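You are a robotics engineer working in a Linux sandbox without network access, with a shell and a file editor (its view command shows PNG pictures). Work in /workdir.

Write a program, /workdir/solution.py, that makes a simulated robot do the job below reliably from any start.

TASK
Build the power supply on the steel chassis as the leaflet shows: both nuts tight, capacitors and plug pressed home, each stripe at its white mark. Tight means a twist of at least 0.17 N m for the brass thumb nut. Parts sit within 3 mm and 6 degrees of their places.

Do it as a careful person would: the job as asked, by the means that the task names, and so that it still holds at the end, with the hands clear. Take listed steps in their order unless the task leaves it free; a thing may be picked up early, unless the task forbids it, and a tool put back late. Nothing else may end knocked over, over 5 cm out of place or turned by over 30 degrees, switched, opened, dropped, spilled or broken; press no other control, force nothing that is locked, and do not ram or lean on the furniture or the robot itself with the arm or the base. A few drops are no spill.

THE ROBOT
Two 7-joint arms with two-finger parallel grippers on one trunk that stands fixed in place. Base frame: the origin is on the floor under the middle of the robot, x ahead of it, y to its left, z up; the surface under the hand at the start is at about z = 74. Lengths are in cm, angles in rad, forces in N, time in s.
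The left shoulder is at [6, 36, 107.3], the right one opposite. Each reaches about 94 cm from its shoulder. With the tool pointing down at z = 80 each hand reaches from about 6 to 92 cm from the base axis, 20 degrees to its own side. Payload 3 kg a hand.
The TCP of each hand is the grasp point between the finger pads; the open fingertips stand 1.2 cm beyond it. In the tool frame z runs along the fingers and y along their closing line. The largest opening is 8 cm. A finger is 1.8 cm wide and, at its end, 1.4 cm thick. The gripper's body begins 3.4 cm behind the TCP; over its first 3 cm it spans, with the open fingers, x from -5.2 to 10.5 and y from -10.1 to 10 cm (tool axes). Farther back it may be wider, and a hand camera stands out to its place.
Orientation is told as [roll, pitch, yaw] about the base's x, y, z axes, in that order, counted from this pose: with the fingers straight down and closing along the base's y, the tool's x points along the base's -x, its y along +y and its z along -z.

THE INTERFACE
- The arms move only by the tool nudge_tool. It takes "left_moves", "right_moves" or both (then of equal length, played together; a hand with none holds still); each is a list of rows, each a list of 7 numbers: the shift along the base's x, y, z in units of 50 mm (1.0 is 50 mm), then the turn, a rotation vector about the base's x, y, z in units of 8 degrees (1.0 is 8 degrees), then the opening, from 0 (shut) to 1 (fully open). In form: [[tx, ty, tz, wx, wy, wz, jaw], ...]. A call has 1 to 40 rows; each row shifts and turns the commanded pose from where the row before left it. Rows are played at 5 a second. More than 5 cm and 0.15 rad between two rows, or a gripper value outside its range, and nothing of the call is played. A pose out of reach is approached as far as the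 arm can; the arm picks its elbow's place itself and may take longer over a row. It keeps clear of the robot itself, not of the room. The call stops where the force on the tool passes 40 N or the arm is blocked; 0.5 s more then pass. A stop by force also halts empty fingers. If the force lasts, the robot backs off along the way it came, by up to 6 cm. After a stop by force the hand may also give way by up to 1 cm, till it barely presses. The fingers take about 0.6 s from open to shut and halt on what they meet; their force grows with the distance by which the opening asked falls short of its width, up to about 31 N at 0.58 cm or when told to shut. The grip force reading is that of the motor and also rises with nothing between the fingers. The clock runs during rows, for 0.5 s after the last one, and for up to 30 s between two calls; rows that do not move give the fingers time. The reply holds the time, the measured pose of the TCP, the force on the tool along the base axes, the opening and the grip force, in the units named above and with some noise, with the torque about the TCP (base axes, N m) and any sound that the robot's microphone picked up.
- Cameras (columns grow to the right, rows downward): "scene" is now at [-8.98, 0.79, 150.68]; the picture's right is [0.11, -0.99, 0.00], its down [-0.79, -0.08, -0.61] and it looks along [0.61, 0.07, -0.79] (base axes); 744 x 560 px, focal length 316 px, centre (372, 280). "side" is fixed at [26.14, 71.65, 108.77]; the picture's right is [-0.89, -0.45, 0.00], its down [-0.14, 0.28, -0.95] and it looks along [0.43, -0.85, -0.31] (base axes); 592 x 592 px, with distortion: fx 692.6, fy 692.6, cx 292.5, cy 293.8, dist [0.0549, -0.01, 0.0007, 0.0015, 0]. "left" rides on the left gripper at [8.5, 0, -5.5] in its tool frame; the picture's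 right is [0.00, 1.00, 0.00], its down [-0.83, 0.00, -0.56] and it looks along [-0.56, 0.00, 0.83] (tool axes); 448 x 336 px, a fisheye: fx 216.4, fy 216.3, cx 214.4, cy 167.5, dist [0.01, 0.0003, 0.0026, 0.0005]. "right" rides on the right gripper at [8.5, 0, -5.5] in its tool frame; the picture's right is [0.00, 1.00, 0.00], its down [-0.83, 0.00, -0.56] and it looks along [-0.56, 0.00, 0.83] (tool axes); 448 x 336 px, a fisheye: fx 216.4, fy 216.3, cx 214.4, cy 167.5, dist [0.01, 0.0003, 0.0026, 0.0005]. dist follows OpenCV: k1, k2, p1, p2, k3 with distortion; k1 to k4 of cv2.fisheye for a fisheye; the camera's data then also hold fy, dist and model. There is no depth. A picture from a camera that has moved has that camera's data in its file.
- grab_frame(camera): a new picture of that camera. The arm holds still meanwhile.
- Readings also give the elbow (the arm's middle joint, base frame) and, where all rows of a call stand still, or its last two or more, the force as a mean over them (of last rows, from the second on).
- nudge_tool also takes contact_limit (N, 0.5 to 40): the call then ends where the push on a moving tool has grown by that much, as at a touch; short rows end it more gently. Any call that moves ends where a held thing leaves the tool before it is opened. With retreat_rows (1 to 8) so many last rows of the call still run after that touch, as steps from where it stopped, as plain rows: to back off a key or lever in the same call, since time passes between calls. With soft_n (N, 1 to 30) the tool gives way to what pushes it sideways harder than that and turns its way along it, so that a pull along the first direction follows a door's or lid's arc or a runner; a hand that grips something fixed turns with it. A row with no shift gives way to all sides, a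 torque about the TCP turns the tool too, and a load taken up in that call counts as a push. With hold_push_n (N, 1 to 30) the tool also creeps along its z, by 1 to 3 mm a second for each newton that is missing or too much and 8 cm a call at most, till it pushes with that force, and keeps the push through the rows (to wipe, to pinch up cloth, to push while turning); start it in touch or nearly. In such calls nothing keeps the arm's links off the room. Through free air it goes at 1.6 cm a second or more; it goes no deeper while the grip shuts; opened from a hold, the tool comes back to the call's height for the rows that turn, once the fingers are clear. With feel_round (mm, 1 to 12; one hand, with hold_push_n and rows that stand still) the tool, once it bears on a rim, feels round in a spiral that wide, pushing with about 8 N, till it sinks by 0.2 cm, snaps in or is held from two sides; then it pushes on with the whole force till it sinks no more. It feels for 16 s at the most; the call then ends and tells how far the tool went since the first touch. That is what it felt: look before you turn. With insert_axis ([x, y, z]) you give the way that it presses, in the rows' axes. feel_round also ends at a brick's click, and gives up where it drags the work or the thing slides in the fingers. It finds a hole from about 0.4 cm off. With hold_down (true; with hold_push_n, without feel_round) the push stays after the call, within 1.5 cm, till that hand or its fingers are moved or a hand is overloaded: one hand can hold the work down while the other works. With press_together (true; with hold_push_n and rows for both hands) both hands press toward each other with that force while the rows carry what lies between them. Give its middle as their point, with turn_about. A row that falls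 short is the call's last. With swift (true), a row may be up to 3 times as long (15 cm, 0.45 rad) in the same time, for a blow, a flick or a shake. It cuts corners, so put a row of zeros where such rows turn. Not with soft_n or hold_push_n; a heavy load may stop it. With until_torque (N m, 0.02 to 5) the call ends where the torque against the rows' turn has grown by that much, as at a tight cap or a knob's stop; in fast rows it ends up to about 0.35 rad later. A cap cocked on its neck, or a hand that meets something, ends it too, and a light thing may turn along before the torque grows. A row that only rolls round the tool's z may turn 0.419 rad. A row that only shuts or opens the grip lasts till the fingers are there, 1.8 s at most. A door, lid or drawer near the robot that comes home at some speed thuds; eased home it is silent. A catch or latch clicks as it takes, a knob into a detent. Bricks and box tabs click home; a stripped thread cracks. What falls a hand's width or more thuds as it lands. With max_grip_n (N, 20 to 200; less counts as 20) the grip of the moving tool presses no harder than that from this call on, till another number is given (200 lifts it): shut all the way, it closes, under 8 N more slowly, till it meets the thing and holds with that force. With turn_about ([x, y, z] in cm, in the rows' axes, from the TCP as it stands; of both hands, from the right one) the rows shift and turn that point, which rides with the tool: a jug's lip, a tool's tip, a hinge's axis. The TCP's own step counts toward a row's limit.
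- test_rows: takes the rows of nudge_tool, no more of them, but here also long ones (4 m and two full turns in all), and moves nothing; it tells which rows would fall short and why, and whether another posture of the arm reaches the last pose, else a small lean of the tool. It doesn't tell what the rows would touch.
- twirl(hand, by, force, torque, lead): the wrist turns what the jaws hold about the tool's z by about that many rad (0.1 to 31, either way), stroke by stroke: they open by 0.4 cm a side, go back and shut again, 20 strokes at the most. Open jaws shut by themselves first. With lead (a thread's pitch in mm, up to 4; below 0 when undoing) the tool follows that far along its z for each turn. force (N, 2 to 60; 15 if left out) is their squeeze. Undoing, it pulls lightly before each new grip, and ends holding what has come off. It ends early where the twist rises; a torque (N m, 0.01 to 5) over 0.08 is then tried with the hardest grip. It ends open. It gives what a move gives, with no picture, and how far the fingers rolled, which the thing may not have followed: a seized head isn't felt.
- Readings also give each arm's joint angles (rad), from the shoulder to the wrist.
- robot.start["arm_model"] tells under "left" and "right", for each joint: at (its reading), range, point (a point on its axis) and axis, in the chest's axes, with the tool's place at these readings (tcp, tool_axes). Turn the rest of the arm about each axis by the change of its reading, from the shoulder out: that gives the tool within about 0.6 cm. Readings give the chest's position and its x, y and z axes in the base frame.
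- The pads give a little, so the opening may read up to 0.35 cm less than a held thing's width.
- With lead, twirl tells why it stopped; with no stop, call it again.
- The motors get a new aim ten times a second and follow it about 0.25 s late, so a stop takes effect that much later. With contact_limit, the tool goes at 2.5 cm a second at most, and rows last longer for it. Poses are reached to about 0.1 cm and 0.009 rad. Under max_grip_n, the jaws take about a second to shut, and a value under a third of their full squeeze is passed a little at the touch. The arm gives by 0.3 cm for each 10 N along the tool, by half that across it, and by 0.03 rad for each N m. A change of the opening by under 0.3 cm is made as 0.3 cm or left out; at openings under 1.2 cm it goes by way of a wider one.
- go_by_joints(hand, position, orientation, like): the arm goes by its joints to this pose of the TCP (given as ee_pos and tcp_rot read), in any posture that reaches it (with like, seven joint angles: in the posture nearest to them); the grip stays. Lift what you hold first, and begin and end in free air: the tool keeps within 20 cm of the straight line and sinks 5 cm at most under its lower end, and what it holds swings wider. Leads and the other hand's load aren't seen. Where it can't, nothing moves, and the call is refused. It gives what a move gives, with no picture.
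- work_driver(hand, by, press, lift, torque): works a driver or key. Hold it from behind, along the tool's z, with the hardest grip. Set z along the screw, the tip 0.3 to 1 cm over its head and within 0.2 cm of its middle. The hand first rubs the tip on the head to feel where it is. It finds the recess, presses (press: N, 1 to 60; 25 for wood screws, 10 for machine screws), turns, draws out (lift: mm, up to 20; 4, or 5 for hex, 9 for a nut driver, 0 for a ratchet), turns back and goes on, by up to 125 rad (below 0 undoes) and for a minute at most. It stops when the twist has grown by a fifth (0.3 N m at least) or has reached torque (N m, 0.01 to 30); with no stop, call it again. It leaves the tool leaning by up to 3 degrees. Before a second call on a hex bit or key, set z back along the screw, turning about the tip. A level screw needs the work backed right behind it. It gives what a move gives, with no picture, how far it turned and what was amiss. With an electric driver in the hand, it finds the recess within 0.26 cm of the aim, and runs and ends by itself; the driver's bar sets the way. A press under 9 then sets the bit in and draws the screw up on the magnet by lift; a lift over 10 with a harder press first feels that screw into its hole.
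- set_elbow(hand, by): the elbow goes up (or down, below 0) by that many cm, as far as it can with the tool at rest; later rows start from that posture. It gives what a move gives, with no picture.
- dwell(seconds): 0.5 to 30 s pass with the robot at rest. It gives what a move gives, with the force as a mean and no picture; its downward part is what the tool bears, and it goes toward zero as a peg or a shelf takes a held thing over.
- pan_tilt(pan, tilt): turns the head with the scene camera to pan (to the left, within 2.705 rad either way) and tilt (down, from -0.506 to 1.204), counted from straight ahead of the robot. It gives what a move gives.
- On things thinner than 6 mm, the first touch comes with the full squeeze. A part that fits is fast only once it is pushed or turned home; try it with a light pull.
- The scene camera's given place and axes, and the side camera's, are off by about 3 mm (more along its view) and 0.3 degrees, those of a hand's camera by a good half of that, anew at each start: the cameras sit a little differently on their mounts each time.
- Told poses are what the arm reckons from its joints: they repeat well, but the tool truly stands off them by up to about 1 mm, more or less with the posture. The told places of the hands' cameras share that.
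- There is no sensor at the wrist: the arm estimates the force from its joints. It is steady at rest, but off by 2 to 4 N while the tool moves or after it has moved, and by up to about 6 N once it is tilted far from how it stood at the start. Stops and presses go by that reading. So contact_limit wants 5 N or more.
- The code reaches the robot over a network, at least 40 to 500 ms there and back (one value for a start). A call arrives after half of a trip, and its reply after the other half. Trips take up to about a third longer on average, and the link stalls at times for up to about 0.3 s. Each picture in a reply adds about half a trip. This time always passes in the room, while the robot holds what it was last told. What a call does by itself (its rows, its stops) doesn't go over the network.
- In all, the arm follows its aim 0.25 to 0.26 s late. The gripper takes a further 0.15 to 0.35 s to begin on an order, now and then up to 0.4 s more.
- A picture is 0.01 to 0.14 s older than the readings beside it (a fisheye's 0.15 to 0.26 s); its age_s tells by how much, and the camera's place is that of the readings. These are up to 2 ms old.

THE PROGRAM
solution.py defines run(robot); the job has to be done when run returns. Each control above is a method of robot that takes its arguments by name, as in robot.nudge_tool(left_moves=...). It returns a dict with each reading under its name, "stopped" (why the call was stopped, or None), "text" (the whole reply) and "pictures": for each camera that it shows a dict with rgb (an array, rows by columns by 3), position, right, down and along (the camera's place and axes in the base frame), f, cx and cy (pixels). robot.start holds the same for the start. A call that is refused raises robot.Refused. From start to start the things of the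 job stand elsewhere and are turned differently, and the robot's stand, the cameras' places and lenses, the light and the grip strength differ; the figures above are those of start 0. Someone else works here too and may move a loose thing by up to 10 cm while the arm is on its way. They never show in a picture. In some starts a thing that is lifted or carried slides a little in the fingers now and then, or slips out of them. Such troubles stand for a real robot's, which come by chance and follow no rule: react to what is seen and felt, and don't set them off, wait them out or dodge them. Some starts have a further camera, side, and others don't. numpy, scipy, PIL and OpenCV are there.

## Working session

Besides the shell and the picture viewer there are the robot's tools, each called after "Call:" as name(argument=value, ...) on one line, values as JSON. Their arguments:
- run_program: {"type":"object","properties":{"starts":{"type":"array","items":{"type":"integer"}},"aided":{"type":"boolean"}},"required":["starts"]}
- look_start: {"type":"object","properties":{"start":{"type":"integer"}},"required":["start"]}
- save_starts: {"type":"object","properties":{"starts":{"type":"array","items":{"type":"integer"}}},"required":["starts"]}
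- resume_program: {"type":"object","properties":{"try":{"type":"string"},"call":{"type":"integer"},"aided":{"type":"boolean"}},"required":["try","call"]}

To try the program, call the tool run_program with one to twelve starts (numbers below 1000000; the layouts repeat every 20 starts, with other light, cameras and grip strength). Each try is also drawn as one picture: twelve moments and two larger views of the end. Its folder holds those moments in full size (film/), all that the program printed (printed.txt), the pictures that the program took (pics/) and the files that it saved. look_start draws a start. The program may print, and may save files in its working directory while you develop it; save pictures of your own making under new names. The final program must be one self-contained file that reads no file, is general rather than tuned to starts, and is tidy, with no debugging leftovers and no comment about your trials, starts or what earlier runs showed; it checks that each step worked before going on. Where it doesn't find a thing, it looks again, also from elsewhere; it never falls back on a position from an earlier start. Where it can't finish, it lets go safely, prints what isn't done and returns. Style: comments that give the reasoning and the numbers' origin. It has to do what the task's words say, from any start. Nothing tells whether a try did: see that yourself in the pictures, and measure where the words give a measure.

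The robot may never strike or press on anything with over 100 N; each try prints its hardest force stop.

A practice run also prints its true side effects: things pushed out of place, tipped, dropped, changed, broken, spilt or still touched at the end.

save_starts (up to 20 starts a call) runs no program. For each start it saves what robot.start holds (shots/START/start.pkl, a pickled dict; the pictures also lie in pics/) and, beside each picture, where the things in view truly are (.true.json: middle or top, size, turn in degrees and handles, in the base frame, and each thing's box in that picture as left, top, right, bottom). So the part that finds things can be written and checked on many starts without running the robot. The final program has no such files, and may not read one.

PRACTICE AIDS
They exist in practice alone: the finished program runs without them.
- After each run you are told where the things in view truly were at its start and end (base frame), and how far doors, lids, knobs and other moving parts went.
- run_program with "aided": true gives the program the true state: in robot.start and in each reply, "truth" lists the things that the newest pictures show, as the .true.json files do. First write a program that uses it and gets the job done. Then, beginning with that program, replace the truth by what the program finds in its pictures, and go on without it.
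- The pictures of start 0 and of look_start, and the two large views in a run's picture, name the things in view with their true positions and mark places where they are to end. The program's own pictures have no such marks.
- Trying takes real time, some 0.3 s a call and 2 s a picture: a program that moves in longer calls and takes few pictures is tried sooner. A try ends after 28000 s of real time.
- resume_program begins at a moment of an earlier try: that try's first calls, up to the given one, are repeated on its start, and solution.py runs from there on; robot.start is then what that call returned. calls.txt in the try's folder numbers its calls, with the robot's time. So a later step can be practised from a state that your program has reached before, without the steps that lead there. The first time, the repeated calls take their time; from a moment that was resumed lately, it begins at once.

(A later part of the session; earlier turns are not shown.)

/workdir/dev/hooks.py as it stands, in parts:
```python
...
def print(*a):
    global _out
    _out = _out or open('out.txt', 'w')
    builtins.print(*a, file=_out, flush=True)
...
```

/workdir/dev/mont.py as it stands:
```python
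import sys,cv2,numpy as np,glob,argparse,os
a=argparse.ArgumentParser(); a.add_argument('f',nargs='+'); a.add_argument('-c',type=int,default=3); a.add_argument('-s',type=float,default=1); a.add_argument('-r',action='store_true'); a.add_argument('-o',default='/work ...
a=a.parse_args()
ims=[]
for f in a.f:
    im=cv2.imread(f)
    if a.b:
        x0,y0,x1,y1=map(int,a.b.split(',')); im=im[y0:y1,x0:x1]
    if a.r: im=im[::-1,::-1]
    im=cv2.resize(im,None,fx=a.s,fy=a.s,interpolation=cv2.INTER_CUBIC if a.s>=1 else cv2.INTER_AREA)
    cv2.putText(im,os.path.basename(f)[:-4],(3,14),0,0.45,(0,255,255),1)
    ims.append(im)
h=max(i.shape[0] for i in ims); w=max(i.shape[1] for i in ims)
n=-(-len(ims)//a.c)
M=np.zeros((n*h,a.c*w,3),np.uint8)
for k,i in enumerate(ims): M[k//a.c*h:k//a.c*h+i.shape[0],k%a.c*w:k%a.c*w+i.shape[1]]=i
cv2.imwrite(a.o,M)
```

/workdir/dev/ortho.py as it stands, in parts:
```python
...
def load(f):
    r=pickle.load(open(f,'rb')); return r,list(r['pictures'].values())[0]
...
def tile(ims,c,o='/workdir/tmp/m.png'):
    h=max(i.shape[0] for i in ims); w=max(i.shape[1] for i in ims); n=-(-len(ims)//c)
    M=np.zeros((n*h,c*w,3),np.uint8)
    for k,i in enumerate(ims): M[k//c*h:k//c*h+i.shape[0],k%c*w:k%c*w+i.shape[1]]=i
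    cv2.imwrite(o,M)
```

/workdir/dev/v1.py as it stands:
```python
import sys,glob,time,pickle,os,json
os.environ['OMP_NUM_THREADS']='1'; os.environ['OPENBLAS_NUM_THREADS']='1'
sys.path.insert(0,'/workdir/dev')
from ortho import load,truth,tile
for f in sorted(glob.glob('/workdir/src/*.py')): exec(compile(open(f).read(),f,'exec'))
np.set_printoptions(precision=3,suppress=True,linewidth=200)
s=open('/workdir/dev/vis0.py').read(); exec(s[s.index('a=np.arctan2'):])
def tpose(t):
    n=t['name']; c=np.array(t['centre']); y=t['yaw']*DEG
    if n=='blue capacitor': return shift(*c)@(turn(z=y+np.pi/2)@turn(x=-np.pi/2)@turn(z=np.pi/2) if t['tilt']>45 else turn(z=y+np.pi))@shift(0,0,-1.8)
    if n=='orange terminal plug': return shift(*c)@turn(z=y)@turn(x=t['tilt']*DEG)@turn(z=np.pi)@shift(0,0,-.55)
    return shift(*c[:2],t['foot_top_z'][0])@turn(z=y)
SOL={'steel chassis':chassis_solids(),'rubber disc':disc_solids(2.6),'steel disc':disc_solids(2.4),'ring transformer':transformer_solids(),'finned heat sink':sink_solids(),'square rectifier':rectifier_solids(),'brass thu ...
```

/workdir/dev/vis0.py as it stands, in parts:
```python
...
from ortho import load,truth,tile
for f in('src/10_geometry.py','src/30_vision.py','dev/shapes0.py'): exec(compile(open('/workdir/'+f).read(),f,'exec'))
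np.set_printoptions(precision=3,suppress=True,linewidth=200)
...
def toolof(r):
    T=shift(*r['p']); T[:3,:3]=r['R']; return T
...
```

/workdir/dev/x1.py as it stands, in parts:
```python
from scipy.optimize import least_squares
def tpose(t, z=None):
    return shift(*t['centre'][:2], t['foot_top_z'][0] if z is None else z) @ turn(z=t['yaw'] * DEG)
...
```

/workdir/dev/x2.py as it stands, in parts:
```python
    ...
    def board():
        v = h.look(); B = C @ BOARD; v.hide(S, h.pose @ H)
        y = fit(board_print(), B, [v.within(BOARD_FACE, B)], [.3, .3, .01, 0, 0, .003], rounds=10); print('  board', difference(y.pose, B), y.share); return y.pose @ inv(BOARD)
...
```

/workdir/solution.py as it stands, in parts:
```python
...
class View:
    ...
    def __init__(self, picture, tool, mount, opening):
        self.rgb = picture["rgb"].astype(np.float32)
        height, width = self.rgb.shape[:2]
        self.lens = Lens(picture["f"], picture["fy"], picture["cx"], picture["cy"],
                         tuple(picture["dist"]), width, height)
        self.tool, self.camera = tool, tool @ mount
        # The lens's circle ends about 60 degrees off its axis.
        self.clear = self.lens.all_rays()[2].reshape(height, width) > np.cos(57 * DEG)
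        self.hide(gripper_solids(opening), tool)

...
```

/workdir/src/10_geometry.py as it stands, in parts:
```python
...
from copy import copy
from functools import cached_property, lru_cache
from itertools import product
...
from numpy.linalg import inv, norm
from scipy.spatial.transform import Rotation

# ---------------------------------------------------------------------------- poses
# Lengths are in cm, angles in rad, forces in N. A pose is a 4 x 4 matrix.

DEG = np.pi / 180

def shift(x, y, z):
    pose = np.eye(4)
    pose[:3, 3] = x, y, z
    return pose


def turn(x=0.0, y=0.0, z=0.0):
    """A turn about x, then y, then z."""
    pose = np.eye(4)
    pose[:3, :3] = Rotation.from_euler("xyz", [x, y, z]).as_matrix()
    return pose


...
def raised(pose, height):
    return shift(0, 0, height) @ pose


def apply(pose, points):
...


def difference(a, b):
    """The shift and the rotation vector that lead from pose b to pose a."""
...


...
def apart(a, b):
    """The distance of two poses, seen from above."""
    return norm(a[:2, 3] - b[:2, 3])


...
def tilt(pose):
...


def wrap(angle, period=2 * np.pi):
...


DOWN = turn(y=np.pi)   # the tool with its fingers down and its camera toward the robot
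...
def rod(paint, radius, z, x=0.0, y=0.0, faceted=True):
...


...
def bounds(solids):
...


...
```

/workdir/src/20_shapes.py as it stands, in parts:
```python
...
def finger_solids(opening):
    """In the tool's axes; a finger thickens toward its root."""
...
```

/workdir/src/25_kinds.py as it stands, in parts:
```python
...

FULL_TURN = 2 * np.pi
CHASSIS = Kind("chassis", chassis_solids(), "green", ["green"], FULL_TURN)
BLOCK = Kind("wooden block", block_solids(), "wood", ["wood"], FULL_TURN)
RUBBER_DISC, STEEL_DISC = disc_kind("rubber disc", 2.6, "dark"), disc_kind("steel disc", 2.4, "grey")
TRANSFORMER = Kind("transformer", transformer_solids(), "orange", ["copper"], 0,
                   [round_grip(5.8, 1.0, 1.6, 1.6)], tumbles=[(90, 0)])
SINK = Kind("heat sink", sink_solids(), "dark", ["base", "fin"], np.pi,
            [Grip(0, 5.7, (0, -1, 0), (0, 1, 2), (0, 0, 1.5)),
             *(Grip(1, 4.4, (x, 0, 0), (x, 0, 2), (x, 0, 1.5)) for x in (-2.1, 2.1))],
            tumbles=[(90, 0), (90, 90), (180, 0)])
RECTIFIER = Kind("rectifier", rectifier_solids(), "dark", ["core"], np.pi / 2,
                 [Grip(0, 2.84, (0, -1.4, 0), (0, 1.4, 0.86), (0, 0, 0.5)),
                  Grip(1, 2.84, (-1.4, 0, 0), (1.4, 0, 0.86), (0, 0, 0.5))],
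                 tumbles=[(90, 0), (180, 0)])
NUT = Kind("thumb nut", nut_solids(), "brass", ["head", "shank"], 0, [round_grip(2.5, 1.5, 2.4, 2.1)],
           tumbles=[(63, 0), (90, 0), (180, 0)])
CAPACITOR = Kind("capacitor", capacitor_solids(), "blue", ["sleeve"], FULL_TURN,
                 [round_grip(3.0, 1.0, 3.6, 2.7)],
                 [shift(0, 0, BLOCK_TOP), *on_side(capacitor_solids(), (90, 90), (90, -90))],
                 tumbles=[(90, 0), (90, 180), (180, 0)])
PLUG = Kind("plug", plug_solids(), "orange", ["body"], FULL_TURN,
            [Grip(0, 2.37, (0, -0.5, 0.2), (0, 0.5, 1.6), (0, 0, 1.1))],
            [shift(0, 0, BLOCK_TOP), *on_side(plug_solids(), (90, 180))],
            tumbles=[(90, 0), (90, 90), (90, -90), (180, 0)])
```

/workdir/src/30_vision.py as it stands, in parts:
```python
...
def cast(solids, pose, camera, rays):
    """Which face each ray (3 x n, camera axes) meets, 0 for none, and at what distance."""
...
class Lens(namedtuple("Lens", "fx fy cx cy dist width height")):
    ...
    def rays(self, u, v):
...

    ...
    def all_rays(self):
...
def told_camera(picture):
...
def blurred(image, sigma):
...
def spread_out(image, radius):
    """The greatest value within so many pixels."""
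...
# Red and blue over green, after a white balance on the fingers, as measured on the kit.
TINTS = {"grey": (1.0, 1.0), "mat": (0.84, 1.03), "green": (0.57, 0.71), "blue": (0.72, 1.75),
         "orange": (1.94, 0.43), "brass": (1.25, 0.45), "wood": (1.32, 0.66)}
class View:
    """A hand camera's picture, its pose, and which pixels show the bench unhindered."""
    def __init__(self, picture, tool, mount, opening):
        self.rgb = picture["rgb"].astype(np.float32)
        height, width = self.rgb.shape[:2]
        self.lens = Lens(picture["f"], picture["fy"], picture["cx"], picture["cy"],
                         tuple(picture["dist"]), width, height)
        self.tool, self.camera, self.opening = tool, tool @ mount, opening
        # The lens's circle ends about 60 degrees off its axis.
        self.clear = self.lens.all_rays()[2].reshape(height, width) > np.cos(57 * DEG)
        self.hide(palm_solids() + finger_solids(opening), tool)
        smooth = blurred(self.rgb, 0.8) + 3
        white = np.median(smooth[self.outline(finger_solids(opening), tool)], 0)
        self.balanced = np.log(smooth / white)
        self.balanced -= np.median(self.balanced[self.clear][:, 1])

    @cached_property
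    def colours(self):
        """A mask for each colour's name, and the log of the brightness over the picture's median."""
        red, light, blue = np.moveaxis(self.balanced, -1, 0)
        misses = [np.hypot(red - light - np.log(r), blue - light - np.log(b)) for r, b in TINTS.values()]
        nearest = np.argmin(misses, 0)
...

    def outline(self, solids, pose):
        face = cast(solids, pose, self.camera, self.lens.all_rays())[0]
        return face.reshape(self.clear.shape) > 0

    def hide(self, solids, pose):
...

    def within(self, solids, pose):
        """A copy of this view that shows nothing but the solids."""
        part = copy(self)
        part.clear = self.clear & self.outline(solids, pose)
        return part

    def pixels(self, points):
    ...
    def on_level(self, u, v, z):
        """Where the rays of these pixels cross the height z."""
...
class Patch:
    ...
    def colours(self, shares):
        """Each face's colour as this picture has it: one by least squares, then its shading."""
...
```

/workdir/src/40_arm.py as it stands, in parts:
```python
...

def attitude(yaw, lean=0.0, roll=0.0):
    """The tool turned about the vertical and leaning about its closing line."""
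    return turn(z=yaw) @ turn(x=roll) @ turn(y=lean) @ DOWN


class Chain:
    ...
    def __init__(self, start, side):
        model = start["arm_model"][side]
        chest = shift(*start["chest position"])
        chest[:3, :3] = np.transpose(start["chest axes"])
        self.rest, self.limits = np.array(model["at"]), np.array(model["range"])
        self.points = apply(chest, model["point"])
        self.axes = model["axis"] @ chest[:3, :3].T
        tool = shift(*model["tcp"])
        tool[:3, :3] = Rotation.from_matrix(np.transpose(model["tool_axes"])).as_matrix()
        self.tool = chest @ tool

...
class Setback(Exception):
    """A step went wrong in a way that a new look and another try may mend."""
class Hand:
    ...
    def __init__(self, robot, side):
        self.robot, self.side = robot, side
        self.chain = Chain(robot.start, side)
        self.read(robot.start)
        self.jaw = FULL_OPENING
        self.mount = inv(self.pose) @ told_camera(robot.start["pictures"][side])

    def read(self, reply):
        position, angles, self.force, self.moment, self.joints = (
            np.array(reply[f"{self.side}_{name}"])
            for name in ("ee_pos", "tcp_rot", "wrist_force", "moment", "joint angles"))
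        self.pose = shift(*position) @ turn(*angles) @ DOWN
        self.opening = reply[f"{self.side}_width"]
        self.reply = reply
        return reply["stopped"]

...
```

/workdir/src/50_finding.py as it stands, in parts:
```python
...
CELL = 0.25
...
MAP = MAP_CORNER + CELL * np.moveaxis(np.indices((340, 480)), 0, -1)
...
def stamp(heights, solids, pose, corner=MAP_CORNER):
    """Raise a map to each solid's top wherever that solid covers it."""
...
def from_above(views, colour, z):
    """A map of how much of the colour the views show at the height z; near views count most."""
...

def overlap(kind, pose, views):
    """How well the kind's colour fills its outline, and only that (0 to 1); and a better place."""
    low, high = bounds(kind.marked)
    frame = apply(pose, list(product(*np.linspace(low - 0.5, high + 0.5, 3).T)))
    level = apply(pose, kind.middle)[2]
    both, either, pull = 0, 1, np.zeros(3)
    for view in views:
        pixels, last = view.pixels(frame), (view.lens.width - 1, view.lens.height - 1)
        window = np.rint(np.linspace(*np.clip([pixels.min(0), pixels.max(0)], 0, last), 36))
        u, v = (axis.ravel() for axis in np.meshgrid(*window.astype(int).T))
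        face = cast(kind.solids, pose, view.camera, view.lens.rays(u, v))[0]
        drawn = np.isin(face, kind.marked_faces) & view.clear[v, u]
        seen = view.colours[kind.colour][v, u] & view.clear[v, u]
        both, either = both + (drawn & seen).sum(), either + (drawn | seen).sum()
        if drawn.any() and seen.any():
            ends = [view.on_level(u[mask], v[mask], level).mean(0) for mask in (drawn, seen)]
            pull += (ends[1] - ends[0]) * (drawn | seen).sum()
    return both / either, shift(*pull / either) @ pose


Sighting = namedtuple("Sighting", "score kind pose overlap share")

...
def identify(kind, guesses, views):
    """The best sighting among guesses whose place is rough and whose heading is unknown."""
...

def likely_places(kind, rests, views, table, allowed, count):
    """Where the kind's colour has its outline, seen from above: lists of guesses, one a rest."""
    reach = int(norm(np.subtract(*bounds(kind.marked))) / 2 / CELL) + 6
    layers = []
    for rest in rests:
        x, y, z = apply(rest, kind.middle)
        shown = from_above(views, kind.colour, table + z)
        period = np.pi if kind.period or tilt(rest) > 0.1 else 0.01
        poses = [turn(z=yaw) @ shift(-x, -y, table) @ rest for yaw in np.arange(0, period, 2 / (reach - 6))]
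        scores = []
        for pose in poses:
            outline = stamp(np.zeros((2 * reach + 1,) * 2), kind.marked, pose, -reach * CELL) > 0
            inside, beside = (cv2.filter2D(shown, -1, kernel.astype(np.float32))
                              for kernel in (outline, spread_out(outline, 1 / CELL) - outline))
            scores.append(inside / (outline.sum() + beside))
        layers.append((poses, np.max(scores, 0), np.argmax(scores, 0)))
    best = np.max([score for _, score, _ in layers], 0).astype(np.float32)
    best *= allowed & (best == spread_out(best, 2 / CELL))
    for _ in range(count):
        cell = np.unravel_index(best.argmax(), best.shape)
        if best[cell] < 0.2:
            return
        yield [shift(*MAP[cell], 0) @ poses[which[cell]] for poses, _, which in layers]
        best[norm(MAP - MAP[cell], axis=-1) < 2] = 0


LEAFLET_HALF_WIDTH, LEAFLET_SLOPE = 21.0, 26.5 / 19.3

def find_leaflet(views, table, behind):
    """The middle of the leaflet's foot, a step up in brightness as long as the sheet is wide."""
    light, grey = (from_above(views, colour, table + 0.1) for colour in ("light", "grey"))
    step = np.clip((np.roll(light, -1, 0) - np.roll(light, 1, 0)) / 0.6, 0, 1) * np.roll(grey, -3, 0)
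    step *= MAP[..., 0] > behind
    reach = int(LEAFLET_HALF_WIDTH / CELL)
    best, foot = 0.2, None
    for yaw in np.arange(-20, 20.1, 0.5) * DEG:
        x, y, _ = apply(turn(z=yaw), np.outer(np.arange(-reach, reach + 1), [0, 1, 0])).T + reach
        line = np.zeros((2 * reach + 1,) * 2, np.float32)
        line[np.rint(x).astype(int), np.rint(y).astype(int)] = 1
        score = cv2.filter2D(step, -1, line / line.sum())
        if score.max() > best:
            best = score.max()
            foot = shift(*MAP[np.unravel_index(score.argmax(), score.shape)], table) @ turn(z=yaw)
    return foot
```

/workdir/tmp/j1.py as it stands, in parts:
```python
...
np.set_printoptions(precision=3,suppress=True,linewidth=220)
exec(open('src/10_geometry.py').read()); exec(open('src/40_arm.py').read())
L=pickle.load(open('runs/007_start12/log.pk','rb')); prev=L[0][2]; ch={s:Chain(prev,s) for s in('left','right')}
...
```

```bash
cd /workdir && cat >> dev/v1.py <<'E'
KN={'steel chassis':CHASSIS,'capacitor block':BLOCK,'rubber disc':RUBBER_DISC,'steel disc':STEEL_DISC,'ring transformer':TRANSFORMER,'finned heat sink':SINK,'square rectifier':RECTIFIER,'brass thumb nut':NUT,'blue capacitor':CAPACITOR,'orange terminal plug':PLUG}
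PAL={'grey':(190,190,190),'mat':(120,110,60),'green':(0,200,0),'blue':(255,0,0),'orange':(0,90,255),'brass':(0,255,255),'wood':(120,160,220),'dark':(0,0,0)}
def classes(v):
    im=np.zeros((336,448,3),np.uint8)
    for n,c in PAL.items(): im[v.colours[n]]=c
    im[~v.clear]=(90,0,90); return im[::-1,::-1].copy()
def pic(v): return v.rgb[::-1,::-1,::-1].astype(np.uint8).copy()
E
cat > tmp/f2.py <<'E'
exec(open('/workdir/dev/v1.py').read())
ims=[]
for f in ['6/survey_r0','6/survey_r3','12/survey_r1','0/survey_l1']:
    r,p=load(f'runs/005_start{f}.pkl'); v=View(p,toolof(r),inv(toolof(r))@told_camera(p),r['width']); ims+=[pic(v),classes(v)]; print(r['p'])
tile(ims,4)
E
python3 tmp/f2.py
```

```text
[ 54.94 -28.06  93.99]
[54.96 -7.05 93.95]
[ 36.98 -27.99  93.96]
[37.04 32.01 94.  ]
```

View /workdir/tmp/m.png

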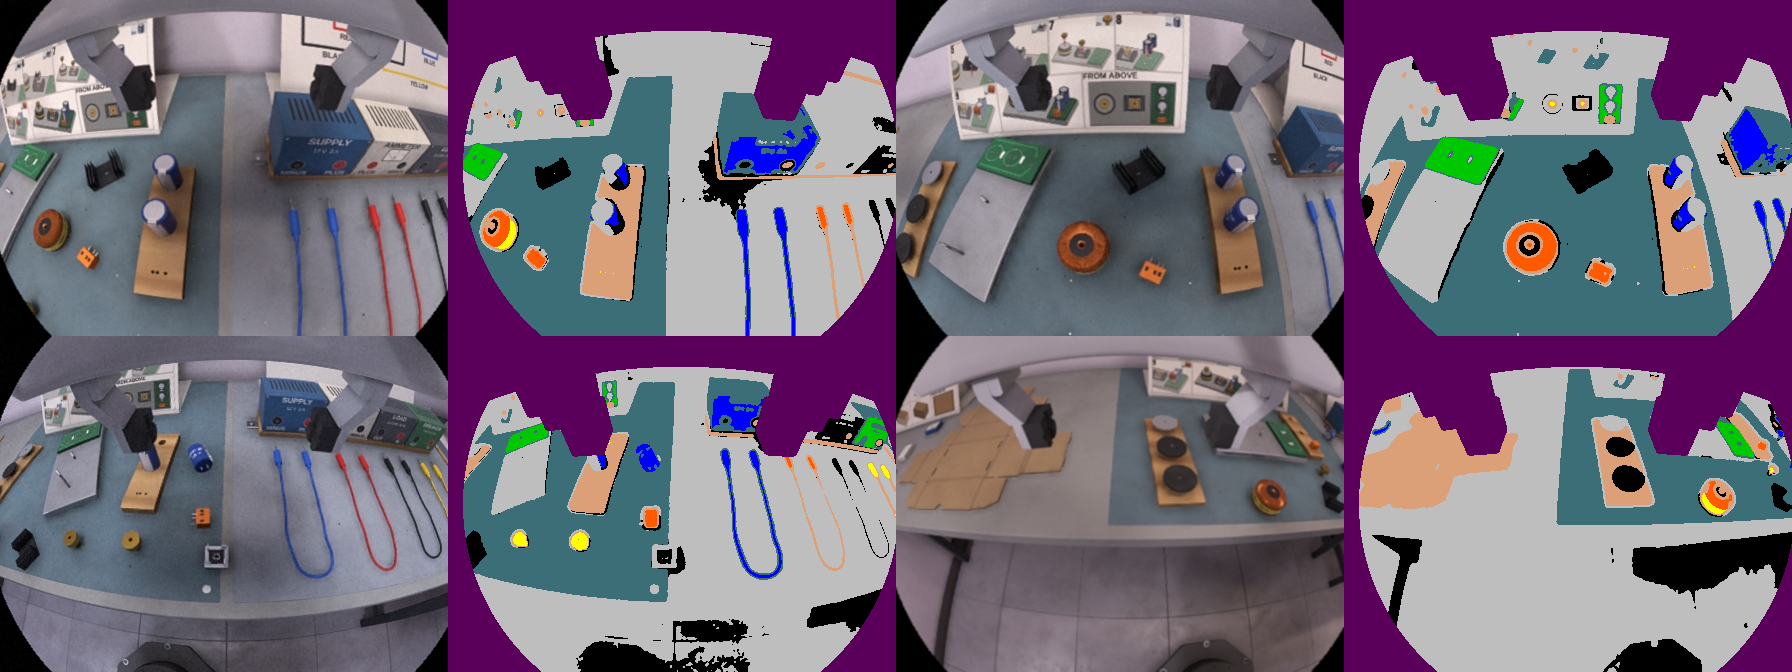

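```bash
cd /workdir && python3 - <<'E'
s=open('src/30_vision.py').read()
s=s.replace('"blue": (0.72, 1.75)','"blue": (0.8, 1.5)')
s=s.replace('''    def outline(self, solids, pose):
        face = cast(solids, pose, self.camera, self.lens.all_rays())[0]
        return face.reshape(self.clear.shape) > 0
''','''    def depth(self, solids, pose):
        return cast(solids, pose, self.camera, self.lens.all_rays())[1].reshape(self.clear.shape)

    def outline(self, solids, pose):
        return self.depth(solids, pose) < 1e3
''')
s=s.replace('''    def within(self, solids, pose):
        """A copy of this view that shows nothing but the solids."""
        part = copy(self)
        part.clear = self.clear & self.outline(solids, pose)
        return part
''','''    def within(self, mask):
        """A copy of this view that shows only these pixels."""
        part = copy(self)
        part.clear = self.clear & mask
        return part
''')
s=s.replace('''        smooth = blurred(self.rgb, 0.8) + 3
        white = np.median(smooth[self.outline(finger_solids(opening), tool)], 0)
        self.balanced = np.log(smooth / white)
        self.balanced -= np.median(self.balanced[self.clear][:, 1])

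    @cached_property
    def colours(self):
        """A mask for each colour's name, and the log of the brightness over the picture's median."""
        red, light, blue = np.moveaxis(self.balanced, -1, 0)
''','''        self.colours = self.sort_colours(self.outline(finger_solids(opening), tool))

    def sort_colours(self, fingers):
        """A mask for each colour's name, and the log of the brightness over the picture's median."""
        smooth = np.log(blurred(self.rgb, 0.8) + 3)
        smooth -= np.median(smooth[fingers], 0)
        red, light, blue = np.moveaxis(smooth - np.median(smooth[self.clear][:, 1]), -1, 0)
''').replace("self.tool, self.camera, self.opening = tool, tool @ mount, opening","self.tool, self.camera = tool, tool @ mount")
open('src/30_vision.py','w').write(s)
s=open('src/10_geometry.py').read().replace("cached_property, ","")
s=s.replace("A pose is a 4 x 4 matrix.","A pose is a 4 x 4 matrix, in the base's axes\n# but with z counted from the table's top.")
s=s.replace("from scipy.spatial","from scipy.optimize import least_squares\nfrom scipy.spatial")
s=s.replace("DEG = np.pi / 180","DEG, FULL_TURN = np.pi / 180, 2 * np.pi")
open('src/10_geometry.py','w').write(s)
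s=open('src/25_kinds.py').read().replace("FULL_TURN = 2 * np.pi\n","")
open('src/25_kinds.py','w').write(s)
s=open('src/40_arm.py').read()
s=s.replace('''def attitude(''','''TABLE = 74.0    # about; each hand measures it in its own reckoning when its camera is calibrated


def attitude(''')
s=s.replace('chest = shift(*start["chest position"])','chest = raised(shift(*start["chest position"]), -TABLE)')
s=s.replace("self.robot, self.side = robot, side","self.robot, self.side, self.table = robot, side, TABLE")
s=s.replace("self.pose = shift(*position) @ turn(*angles) @ DOWN","self.pose = raised(shift(*position), -self.table) @ turn(*angles) @ DOWN")
s=s.replace('''self.mount = inv(self.pose) @ told_camera(robot.start["pictures"][side])''','''self.mount = inv(raised(self.pose, TABLE)) @ told_camera(robot.start["pictures"][side])
        self.calibrated = False''')
open('src/40_arm.py','w').write(s)
s=open('src/50_finding.py').read()
a=s.index('def overlap'); b=s.index('Sighting = ')
s=s[:a]+'''def overlap(kind, pose, views):
    """How well the kind's colour fills its outline, and only that (0 to 1); and a better place."""
    low, high = bounds(kind.marked)
    frame = apply(pose, list(product(*np.linspace(low - 0.5, high + 0.5, 3).T)))
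    level = apply(pose, kind.middle)[2]
    both, either, pull = 0, 1, np.zeros(3)
    for view in views:
        pixels, last = view.pixels(frame), (view.lens.width - 1, view.lens.height - 1)
        window = np.rint(np.linspace(*np.clip([pixels.min(0), pixels.max(0)], 0, last), 40))
        u, v = np.meshgrid(*window.astype(int).T)
        face = cast(kind.solids, pose, view.camera, view.lens.rays(u, v))[0].reshape(u.shape)
        drawn = np.isin(face, kind.marked_faces) & view.clear[v, u]
        seen = view.colours[kind.colour][v, u] & view.clear[v, u] & (spread_out(drawn, 4) > 0)
        both, either = both + (drawn & seen).sum(), either + (drawn | seen).sum()
        if seen.any():
            ends = [view.on_level(u[mask], v[mask], level).mean(0) for mask in (drawn, seen)]
            pull += (ends[1] - ends[0]) * (drawn | seen).sum()
    return both / either, shift(*pull / either) @ pose


'''+s[b:]
s=s.replace("rests, views, table, allowed","rests, views, allowed").replace("table + z)","z)").replace("shift(-x, -y, table)","shift(-x, -y, 0)")
s=s.replace("spread_out(outline, 1 / CELL)","spread_out(outline, min(4, reach // 4))")
s=s.replace("views, table, behind","views, behind").replace("table + 0.1","0.1")
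open('src/50_finding.py','w').write(s)
E
cat > src/60_bench.py <<'E'


# ---------------------------------------------------------------------------- the bench

class Thing:
    """One piece of the kit. Its pose is None while it is not known, its seat till it is fitted."""

    def __init__(self, kind):
        self.kind, self.pose, self.seat = kind, None, None


# True sightings score 0.3 to 0.7, look-alikes under 0.2 once the plainer things are taken out.
CONVINCING = 0.2


class Bench:
    """Where everything is."""

    def __init__(self):
        # In the order of the search: what is found no longer misleads the search for the rest.
        self.things = [Thing(kind) for kind in (
            CHASSIS, TRANSFORMER, CAPACITOR, CAPACITOR, PLUG, RUBBER_DISC, RUBBER_DISC,
            STEEL_DISC, BLOCK, SINK, NUT, NUT, RECTIFIER)]
        self.chassis, self.block = (self.of_kind(kind)[0] for kind in (CHASSIS, BLOCK))
        self.fixtures = np.zeros(MAP.shape[:2], np.float32)
        self.mat = np.ones(MAP.shape[:2], bool)

    def of_kind(self, kind):
        return [thing for thing in self.things if thing.kind is kind]

    def known(self, but=None):
        return [thing for thing in self.things if thing.pose is not None and thing is not but]

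    def lost(self):
        return [thing for thing in self.things if thing.pose is None]

    def note(self, thing, pose):
        thing.pose = pose
        if thing is self.chassis and pose is not None:
            for part in self.things:
                if part.seat is not None:
                    part.pose = pose @ part.seat

    def map_surroundings(self, views):
        """Find the mat, and the two tall things by it: the leaflet and a blue bench supply."""
        mat = cv2.blur(from_above(views, "mat", 0), (9, 9)) > 0.9
        _, labels, stats, _ = cv2.connectedComponentsWithStats(mat.astype(np.uint8))
        if len(stats) > 1:
            biggest = np.argwhere(labels.T == 1 + stats[1:, cv2.CC_STAT_AREA].argmax())
            self.mat = cv2.fillConvexPoly(np.zeros(mat.shape, np.uint8), cv2.convexHull(biggest), 1) > 0
        # No part of the kit shows 6 cm of blue each way.
        supply = cv2.blur(from_above(views, "blue", 2), (25, 25)) > 0.7
        self.fixtures = 13 * cv2.dilate(supply.astype(np.float32), np.ones((29, 29), np.uint8))
        foot = find_leaflet(views, behind=MAP[self.mat][:, 0].min() + 15)
        if foot is None:
            raise Setback("the leaflet was not found")
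        x, y = np.moveaxis((MAP - foot[:2, 3]) @ foot[:2, :2], -1, 0)
        sheet = np.clip(x * LEAFLET_SLOPE, 0, 27) * (abs(y) < LEAFLET_HALF_WIDTH + 0.7)
        self.fixtures = np.maximum(self.fixtures, sheet.astype(np.float32))

    def search(self, views, fallen=False):
        """Look for every lost thing in these views; a fallen one may lie any way, on other things."""
        views = [copy(view) for view in views]
        allowed = (spread_out(self.mat, 12 / CELL) > 0) & (self.fixtures < 3)

        def take_out(thing):
            for view in views:
                view.hide(thing.kind.solids, thing.pose)

        for thing in self.known():
            if thing not in (self.chassis, self.block):
                take_out(thing)
        for thing in self.lost():
            kind, choices = thing.kind, [thing.kind.rests]
            if fallen:
                lying = [rest for rest in kind.rests if rest[2, 3] < 1 or tilt(rest) > 1] + kind.tumbles
                choices += [[raised(rest, z) for rest in lying] for z in (0, 1.5, 2.4)]
            found = [identify(kind, guesses, views)
                     for rests in choices for guesses in likely_places(kind, rests, views, allowed, 6)]
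            best = max(filter(None, found), key=lambda seen: seen.score, default=None)
            if best and best.score > CONVINCING:
                self.note(thing, best.pose)
                self.note_peg(thing)
                take_out(thing)
            trace("search", thing, found)

    def note_peg(self, thing):
        """A disc up in the air lies on a peg of the peg board."""
        if thing.kind in (RUBBER_DISC, STEEL_DISC) and abs(thing.pose[2, 3] - PEG_TOP) < 0.5:
            stamp(self.fixtures, [rod("board", 5, (0, 1.2)), rod("peg", 1.2, (0, PEG_TOP))],
                  shift(*thing.pose[:2, 3], 0))

    def heights(self, but=None):
        heights = self.fixtures.copy()
        for thing in self.known(but):
            stamp(heights, thing.kind.solids, thing.pose)
        return heights

    def unhindered(self, view, thing, pose):
        """The view without the pixels where other things stand in front of this one."""
        depth = view.depth(thing.kind.solids, pose)
        others = np.min([view.depth(other.kind.solids, other.pose) for other in self.known(thing)], 0)
        return view.within(spread_out((others < depth - 0.6) & (depth < 1e3), 3) == 0)
E
cat >> dev/v1.py <<'E'
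def trace(*a): pass
_tp=tpose
def tpose(t): return raised(_tp(t),-74)
def oldview(f):
    r,p=load(f); return r,View(p,raised(toolof(r),-74),inv(toolof(r))@told_camera(p),r['width'])
def err(K,pose,T):
    n=[k for k,v in KN.items() if v is K][0]
    tt=min((t for t in T if t['name']==n),key=lambda t:apart(tpose(t),pose),default=None)
    if tt is None: return 99,0
    d=difference(pose,tpose(tt))
    return norm(apply(pose,K.middle)-apply(tpose(tt),K.middle)), (abs(wrap(d[5],K.period)) if K.period and tilt(pose)<.1 else np.arccos(np.clip(pose[:3,2]@tpose(tt)[:3,2],-1,1)))/DEG
def hmap(b,h=None):
    h=b.heights() if h is None else h
    im=cv2.applyColorMap(np.clip(np.sqrt(np.maximum(h,0))*60,0,255).astype(np.uint8),cv2.COLORMAP_JET); im[(h<=0)]=(60,60,60); im[(h<=0)&b.mat]=(120,110,60); return im[::-1,::-1].copy()
E
cat > tmp/f1.py <<'E'
exec(open('/workdir/dev/v1.py').read())
ims=[]
def trace(w,thing,found):
    f=sorted(filter(None,found),key=lambda s:-s.score); e=[err(s.kind,s.pose,T) for s in f]
    print(thing.kind.name[:6],(f'{f[0].score:.2f}/{max([s.score for s,x in zip(f,e) if x[0]>1.5],default=0):.2f}'+(f' BAD e{e[0][0]:.1f} a{e[0][1]:.0f}' if e[0][0]>.5 or e[0][1]>3 else '')) if f else 'NONE',end=' | ')
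for k in sys.argv[2:]:
    views=[];T=[]
    for f in sorted(glob.glob(f'runs/005_start{k}/survey_*.pkl')):
        r,v=oldview(f); views.append(v); T+=r['truth']
    t0=time.time(); b=Bench(); b.map_surroundings(views); b.search(views); print(k,round(time.time()-t0,1)); ims.append(hmap(b))
tile(ims,3,f'tmp/m{sys.argv[1]}.png')
E
python3 tmp/f1.py 0 0 4 6 > tmp/a0.txt 2>&1 & cd /workdir; python3 tmp/f1.py 1 9 12 15 > tmp/a1.txt 2>&1; wait; cat tmp/a0.txt tmp/a1.txt; python3 dev/mont.py tmp/m0.png tmp/m1.png -c 1
```

```text
Traceback (most recent call last):
  File "/workdir/tmp/f1.py", line 10, in <module>
    t0=time.time(); b=Bench(); b.map_surroundings(views); b.search(views); print(k,round(time.time()-t0,1)); ims.append(hmap(b))
                               ~~~~~~~~~~~~~~~~~~^^^^^^^
  File "/workdir/src/60_bench.py", line 54, in map_surroundings
    foot = find_leaflet(views, behind=MAP[self.mat][:, 0].min() + 15)
  File "/workdir/src/50_finding.py", line 148, in find_leaflet
    foot = shift(*MAP[np.unravel_index(score.argmax(), score.shape)], table) @ turn(z=yaw)
                                                                      ^^^^^
NameError: name 'table' is not defined. Did you mean: 'tile'?
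Traceback (most recent call last):
  File "/workdir/tmp/f1.py", line 10, in <module>
    t0=time.time(); b=Bench(); b.map_surroundings(views); b.search(views); print(k,round(time.time()-t0,1)); ims.append(hmap(b))
                               ~~~~~~~~~~~~~~~~~~^^^^^^^
  File "/workdir/src/60_bench.py", line 54, in map_surroundings
    foot = find_leaflet(views, behind=MAP[self.mat][:, 0].min() + 15)
  File "/workdir/src/50_finding.py", line 148, in find_leaflet
    foot = shift(*MAP[np.unravel_index(score.argmax(), score.shape)], table) @ turn(z=yaw)
                                                                      ^^^^^
NameError: name 'table' is not defined. Did you mean: 'tile'?
```

View /workdir/tmp/m.png

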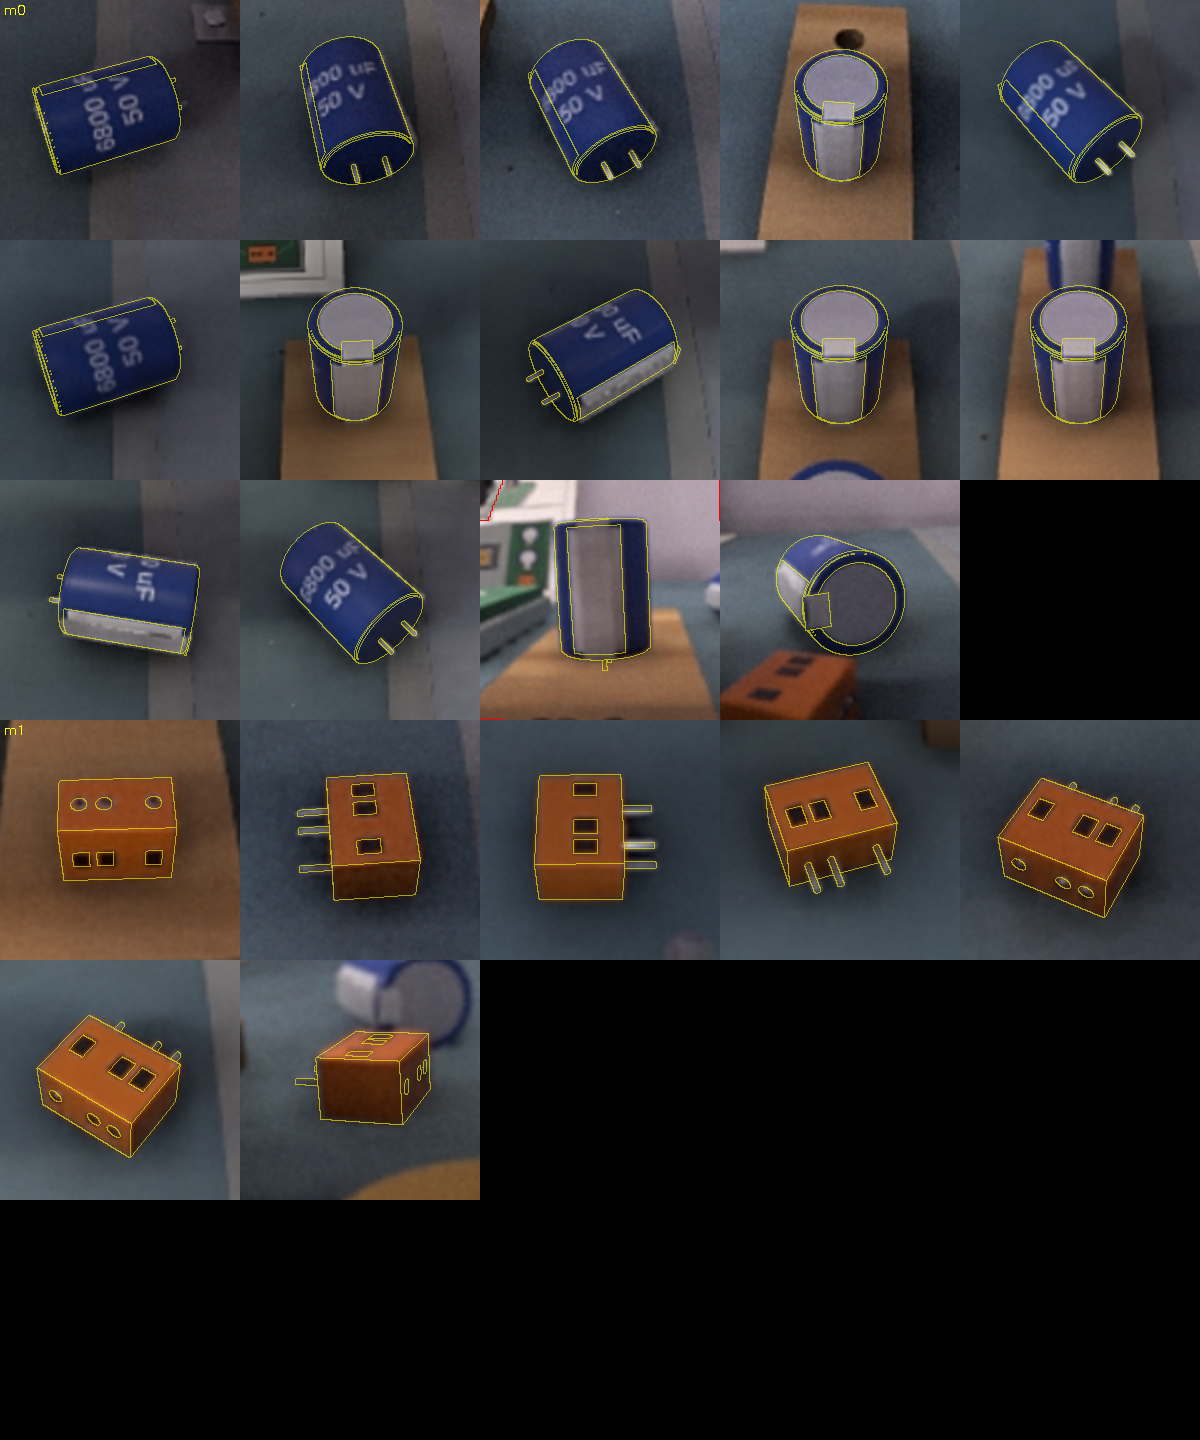

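```bash
cd /workdir && sed -i 's/score.shape)\], table)/score.shape)], 0)/' src/50_finding.py
python3 tmp/f1.py 0 0 4 6 > tmp/a0.txt 2>&1 & cd /workdir; python3 tmp/f1.py 1 9 12 15 > tmp/a1.txt 2>&1; wait; cat tmp/a0.txt tmp/a1.txt; python3 dev/mont.py tmp/m0.png tmp/m1.png -c 1 -s .8
```

```text
chassi 0.40/0.00 BAD e0.6 a0 | transf 0.24/0.00 | capaci 0.44/0.07 | capaci 0.44/0.07 | plug 0.53/0.00 | rubber 0.62/0.09 | rubber 0.59/0.09 | steel  0.62/0.25 | wooden 0.64/0.00 | heat s 0.61/0.09 | thumb  0.67/0.00 | thumb  0.49/0.00 | rectif 0.07/0.07 BAD e52.1 a36 | 0 25.8
chassi 0.51/0.00 | transf 0.39/0.00 | capaci 0.52/0.09 | capaci 0.46/0.09 | plug 0.47/0.00 | rubber 0.60/0.06 | rubber 0.56/0.06 | steel  0.64/0.13 | wooden 0.71/0.38 | heat s 0.72/0.22 | thumb  0.62/0.00 | thumb  0.53/0.00 | rectif 0.52/0.18 | 4 20.3
chassi 0.51/0.00 | transf 0.31/0.00 | capaci 0.41/0.07 | capaci 0.43/0.07 | plug 0.49/0.00 | rubber 0.57/0.20 | rubber 0.55/0.20 | steel  0.62/0.10 | wooden 0.32/0.32 BAD e47.2 a179 | heat s 0.62/0.09 | thumb  0.52/0.00 | thumb  0.50/0.00 | rectif 0.40/0.19 | 6 26.4
chassi 0.46/0.00 | transf 0.30/0.00 | capaci 0.39/0.08 | capaci 0.38/0.08 | plug 0.41/0.00 | rubber 0.55/0.14 | rubber 0.47/0.14 | steel  0.64/0.14 | wooden 0.74/0.04 | heat s 0.64/0.31 | thumb  0.54/0.00 | thumb  0.47/0.00 | rectif 0.48/0.01 | 9 22.4
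chassi 0.46/0.00 | transf 0.33/0.00 | capaci 0.44/0.06 | capaci 0.41/0.06 | plug 0.42/0.00 | rubber 0.61/0.15 | rubber 0.58/0.15 | steel  0.61/0.05 | wooden 0.37/0.37 BAD e42.4 a167 | heat s 0.54/0.13 | thumb  0.43/0.00 | thumb  0.38/0.00 | rectif 0.57/0.19 | 12 23.4
chassi 0.46/0.00 | transf 0.28/0.00 | capaci 0.42/0.13 | capaci 0.36/0.13 | plug 0.46/0.00 | rubber 0.60/0.08 | rubber 0.57/0.08 | steel  0.65/0.25 | wooden 0.73/0.39 | heat s 0.75/0.02 | thumb  0.47/0.00 | thumb  0.45/0.00 | rectif 0.33/0.05 | 15 28.0
```

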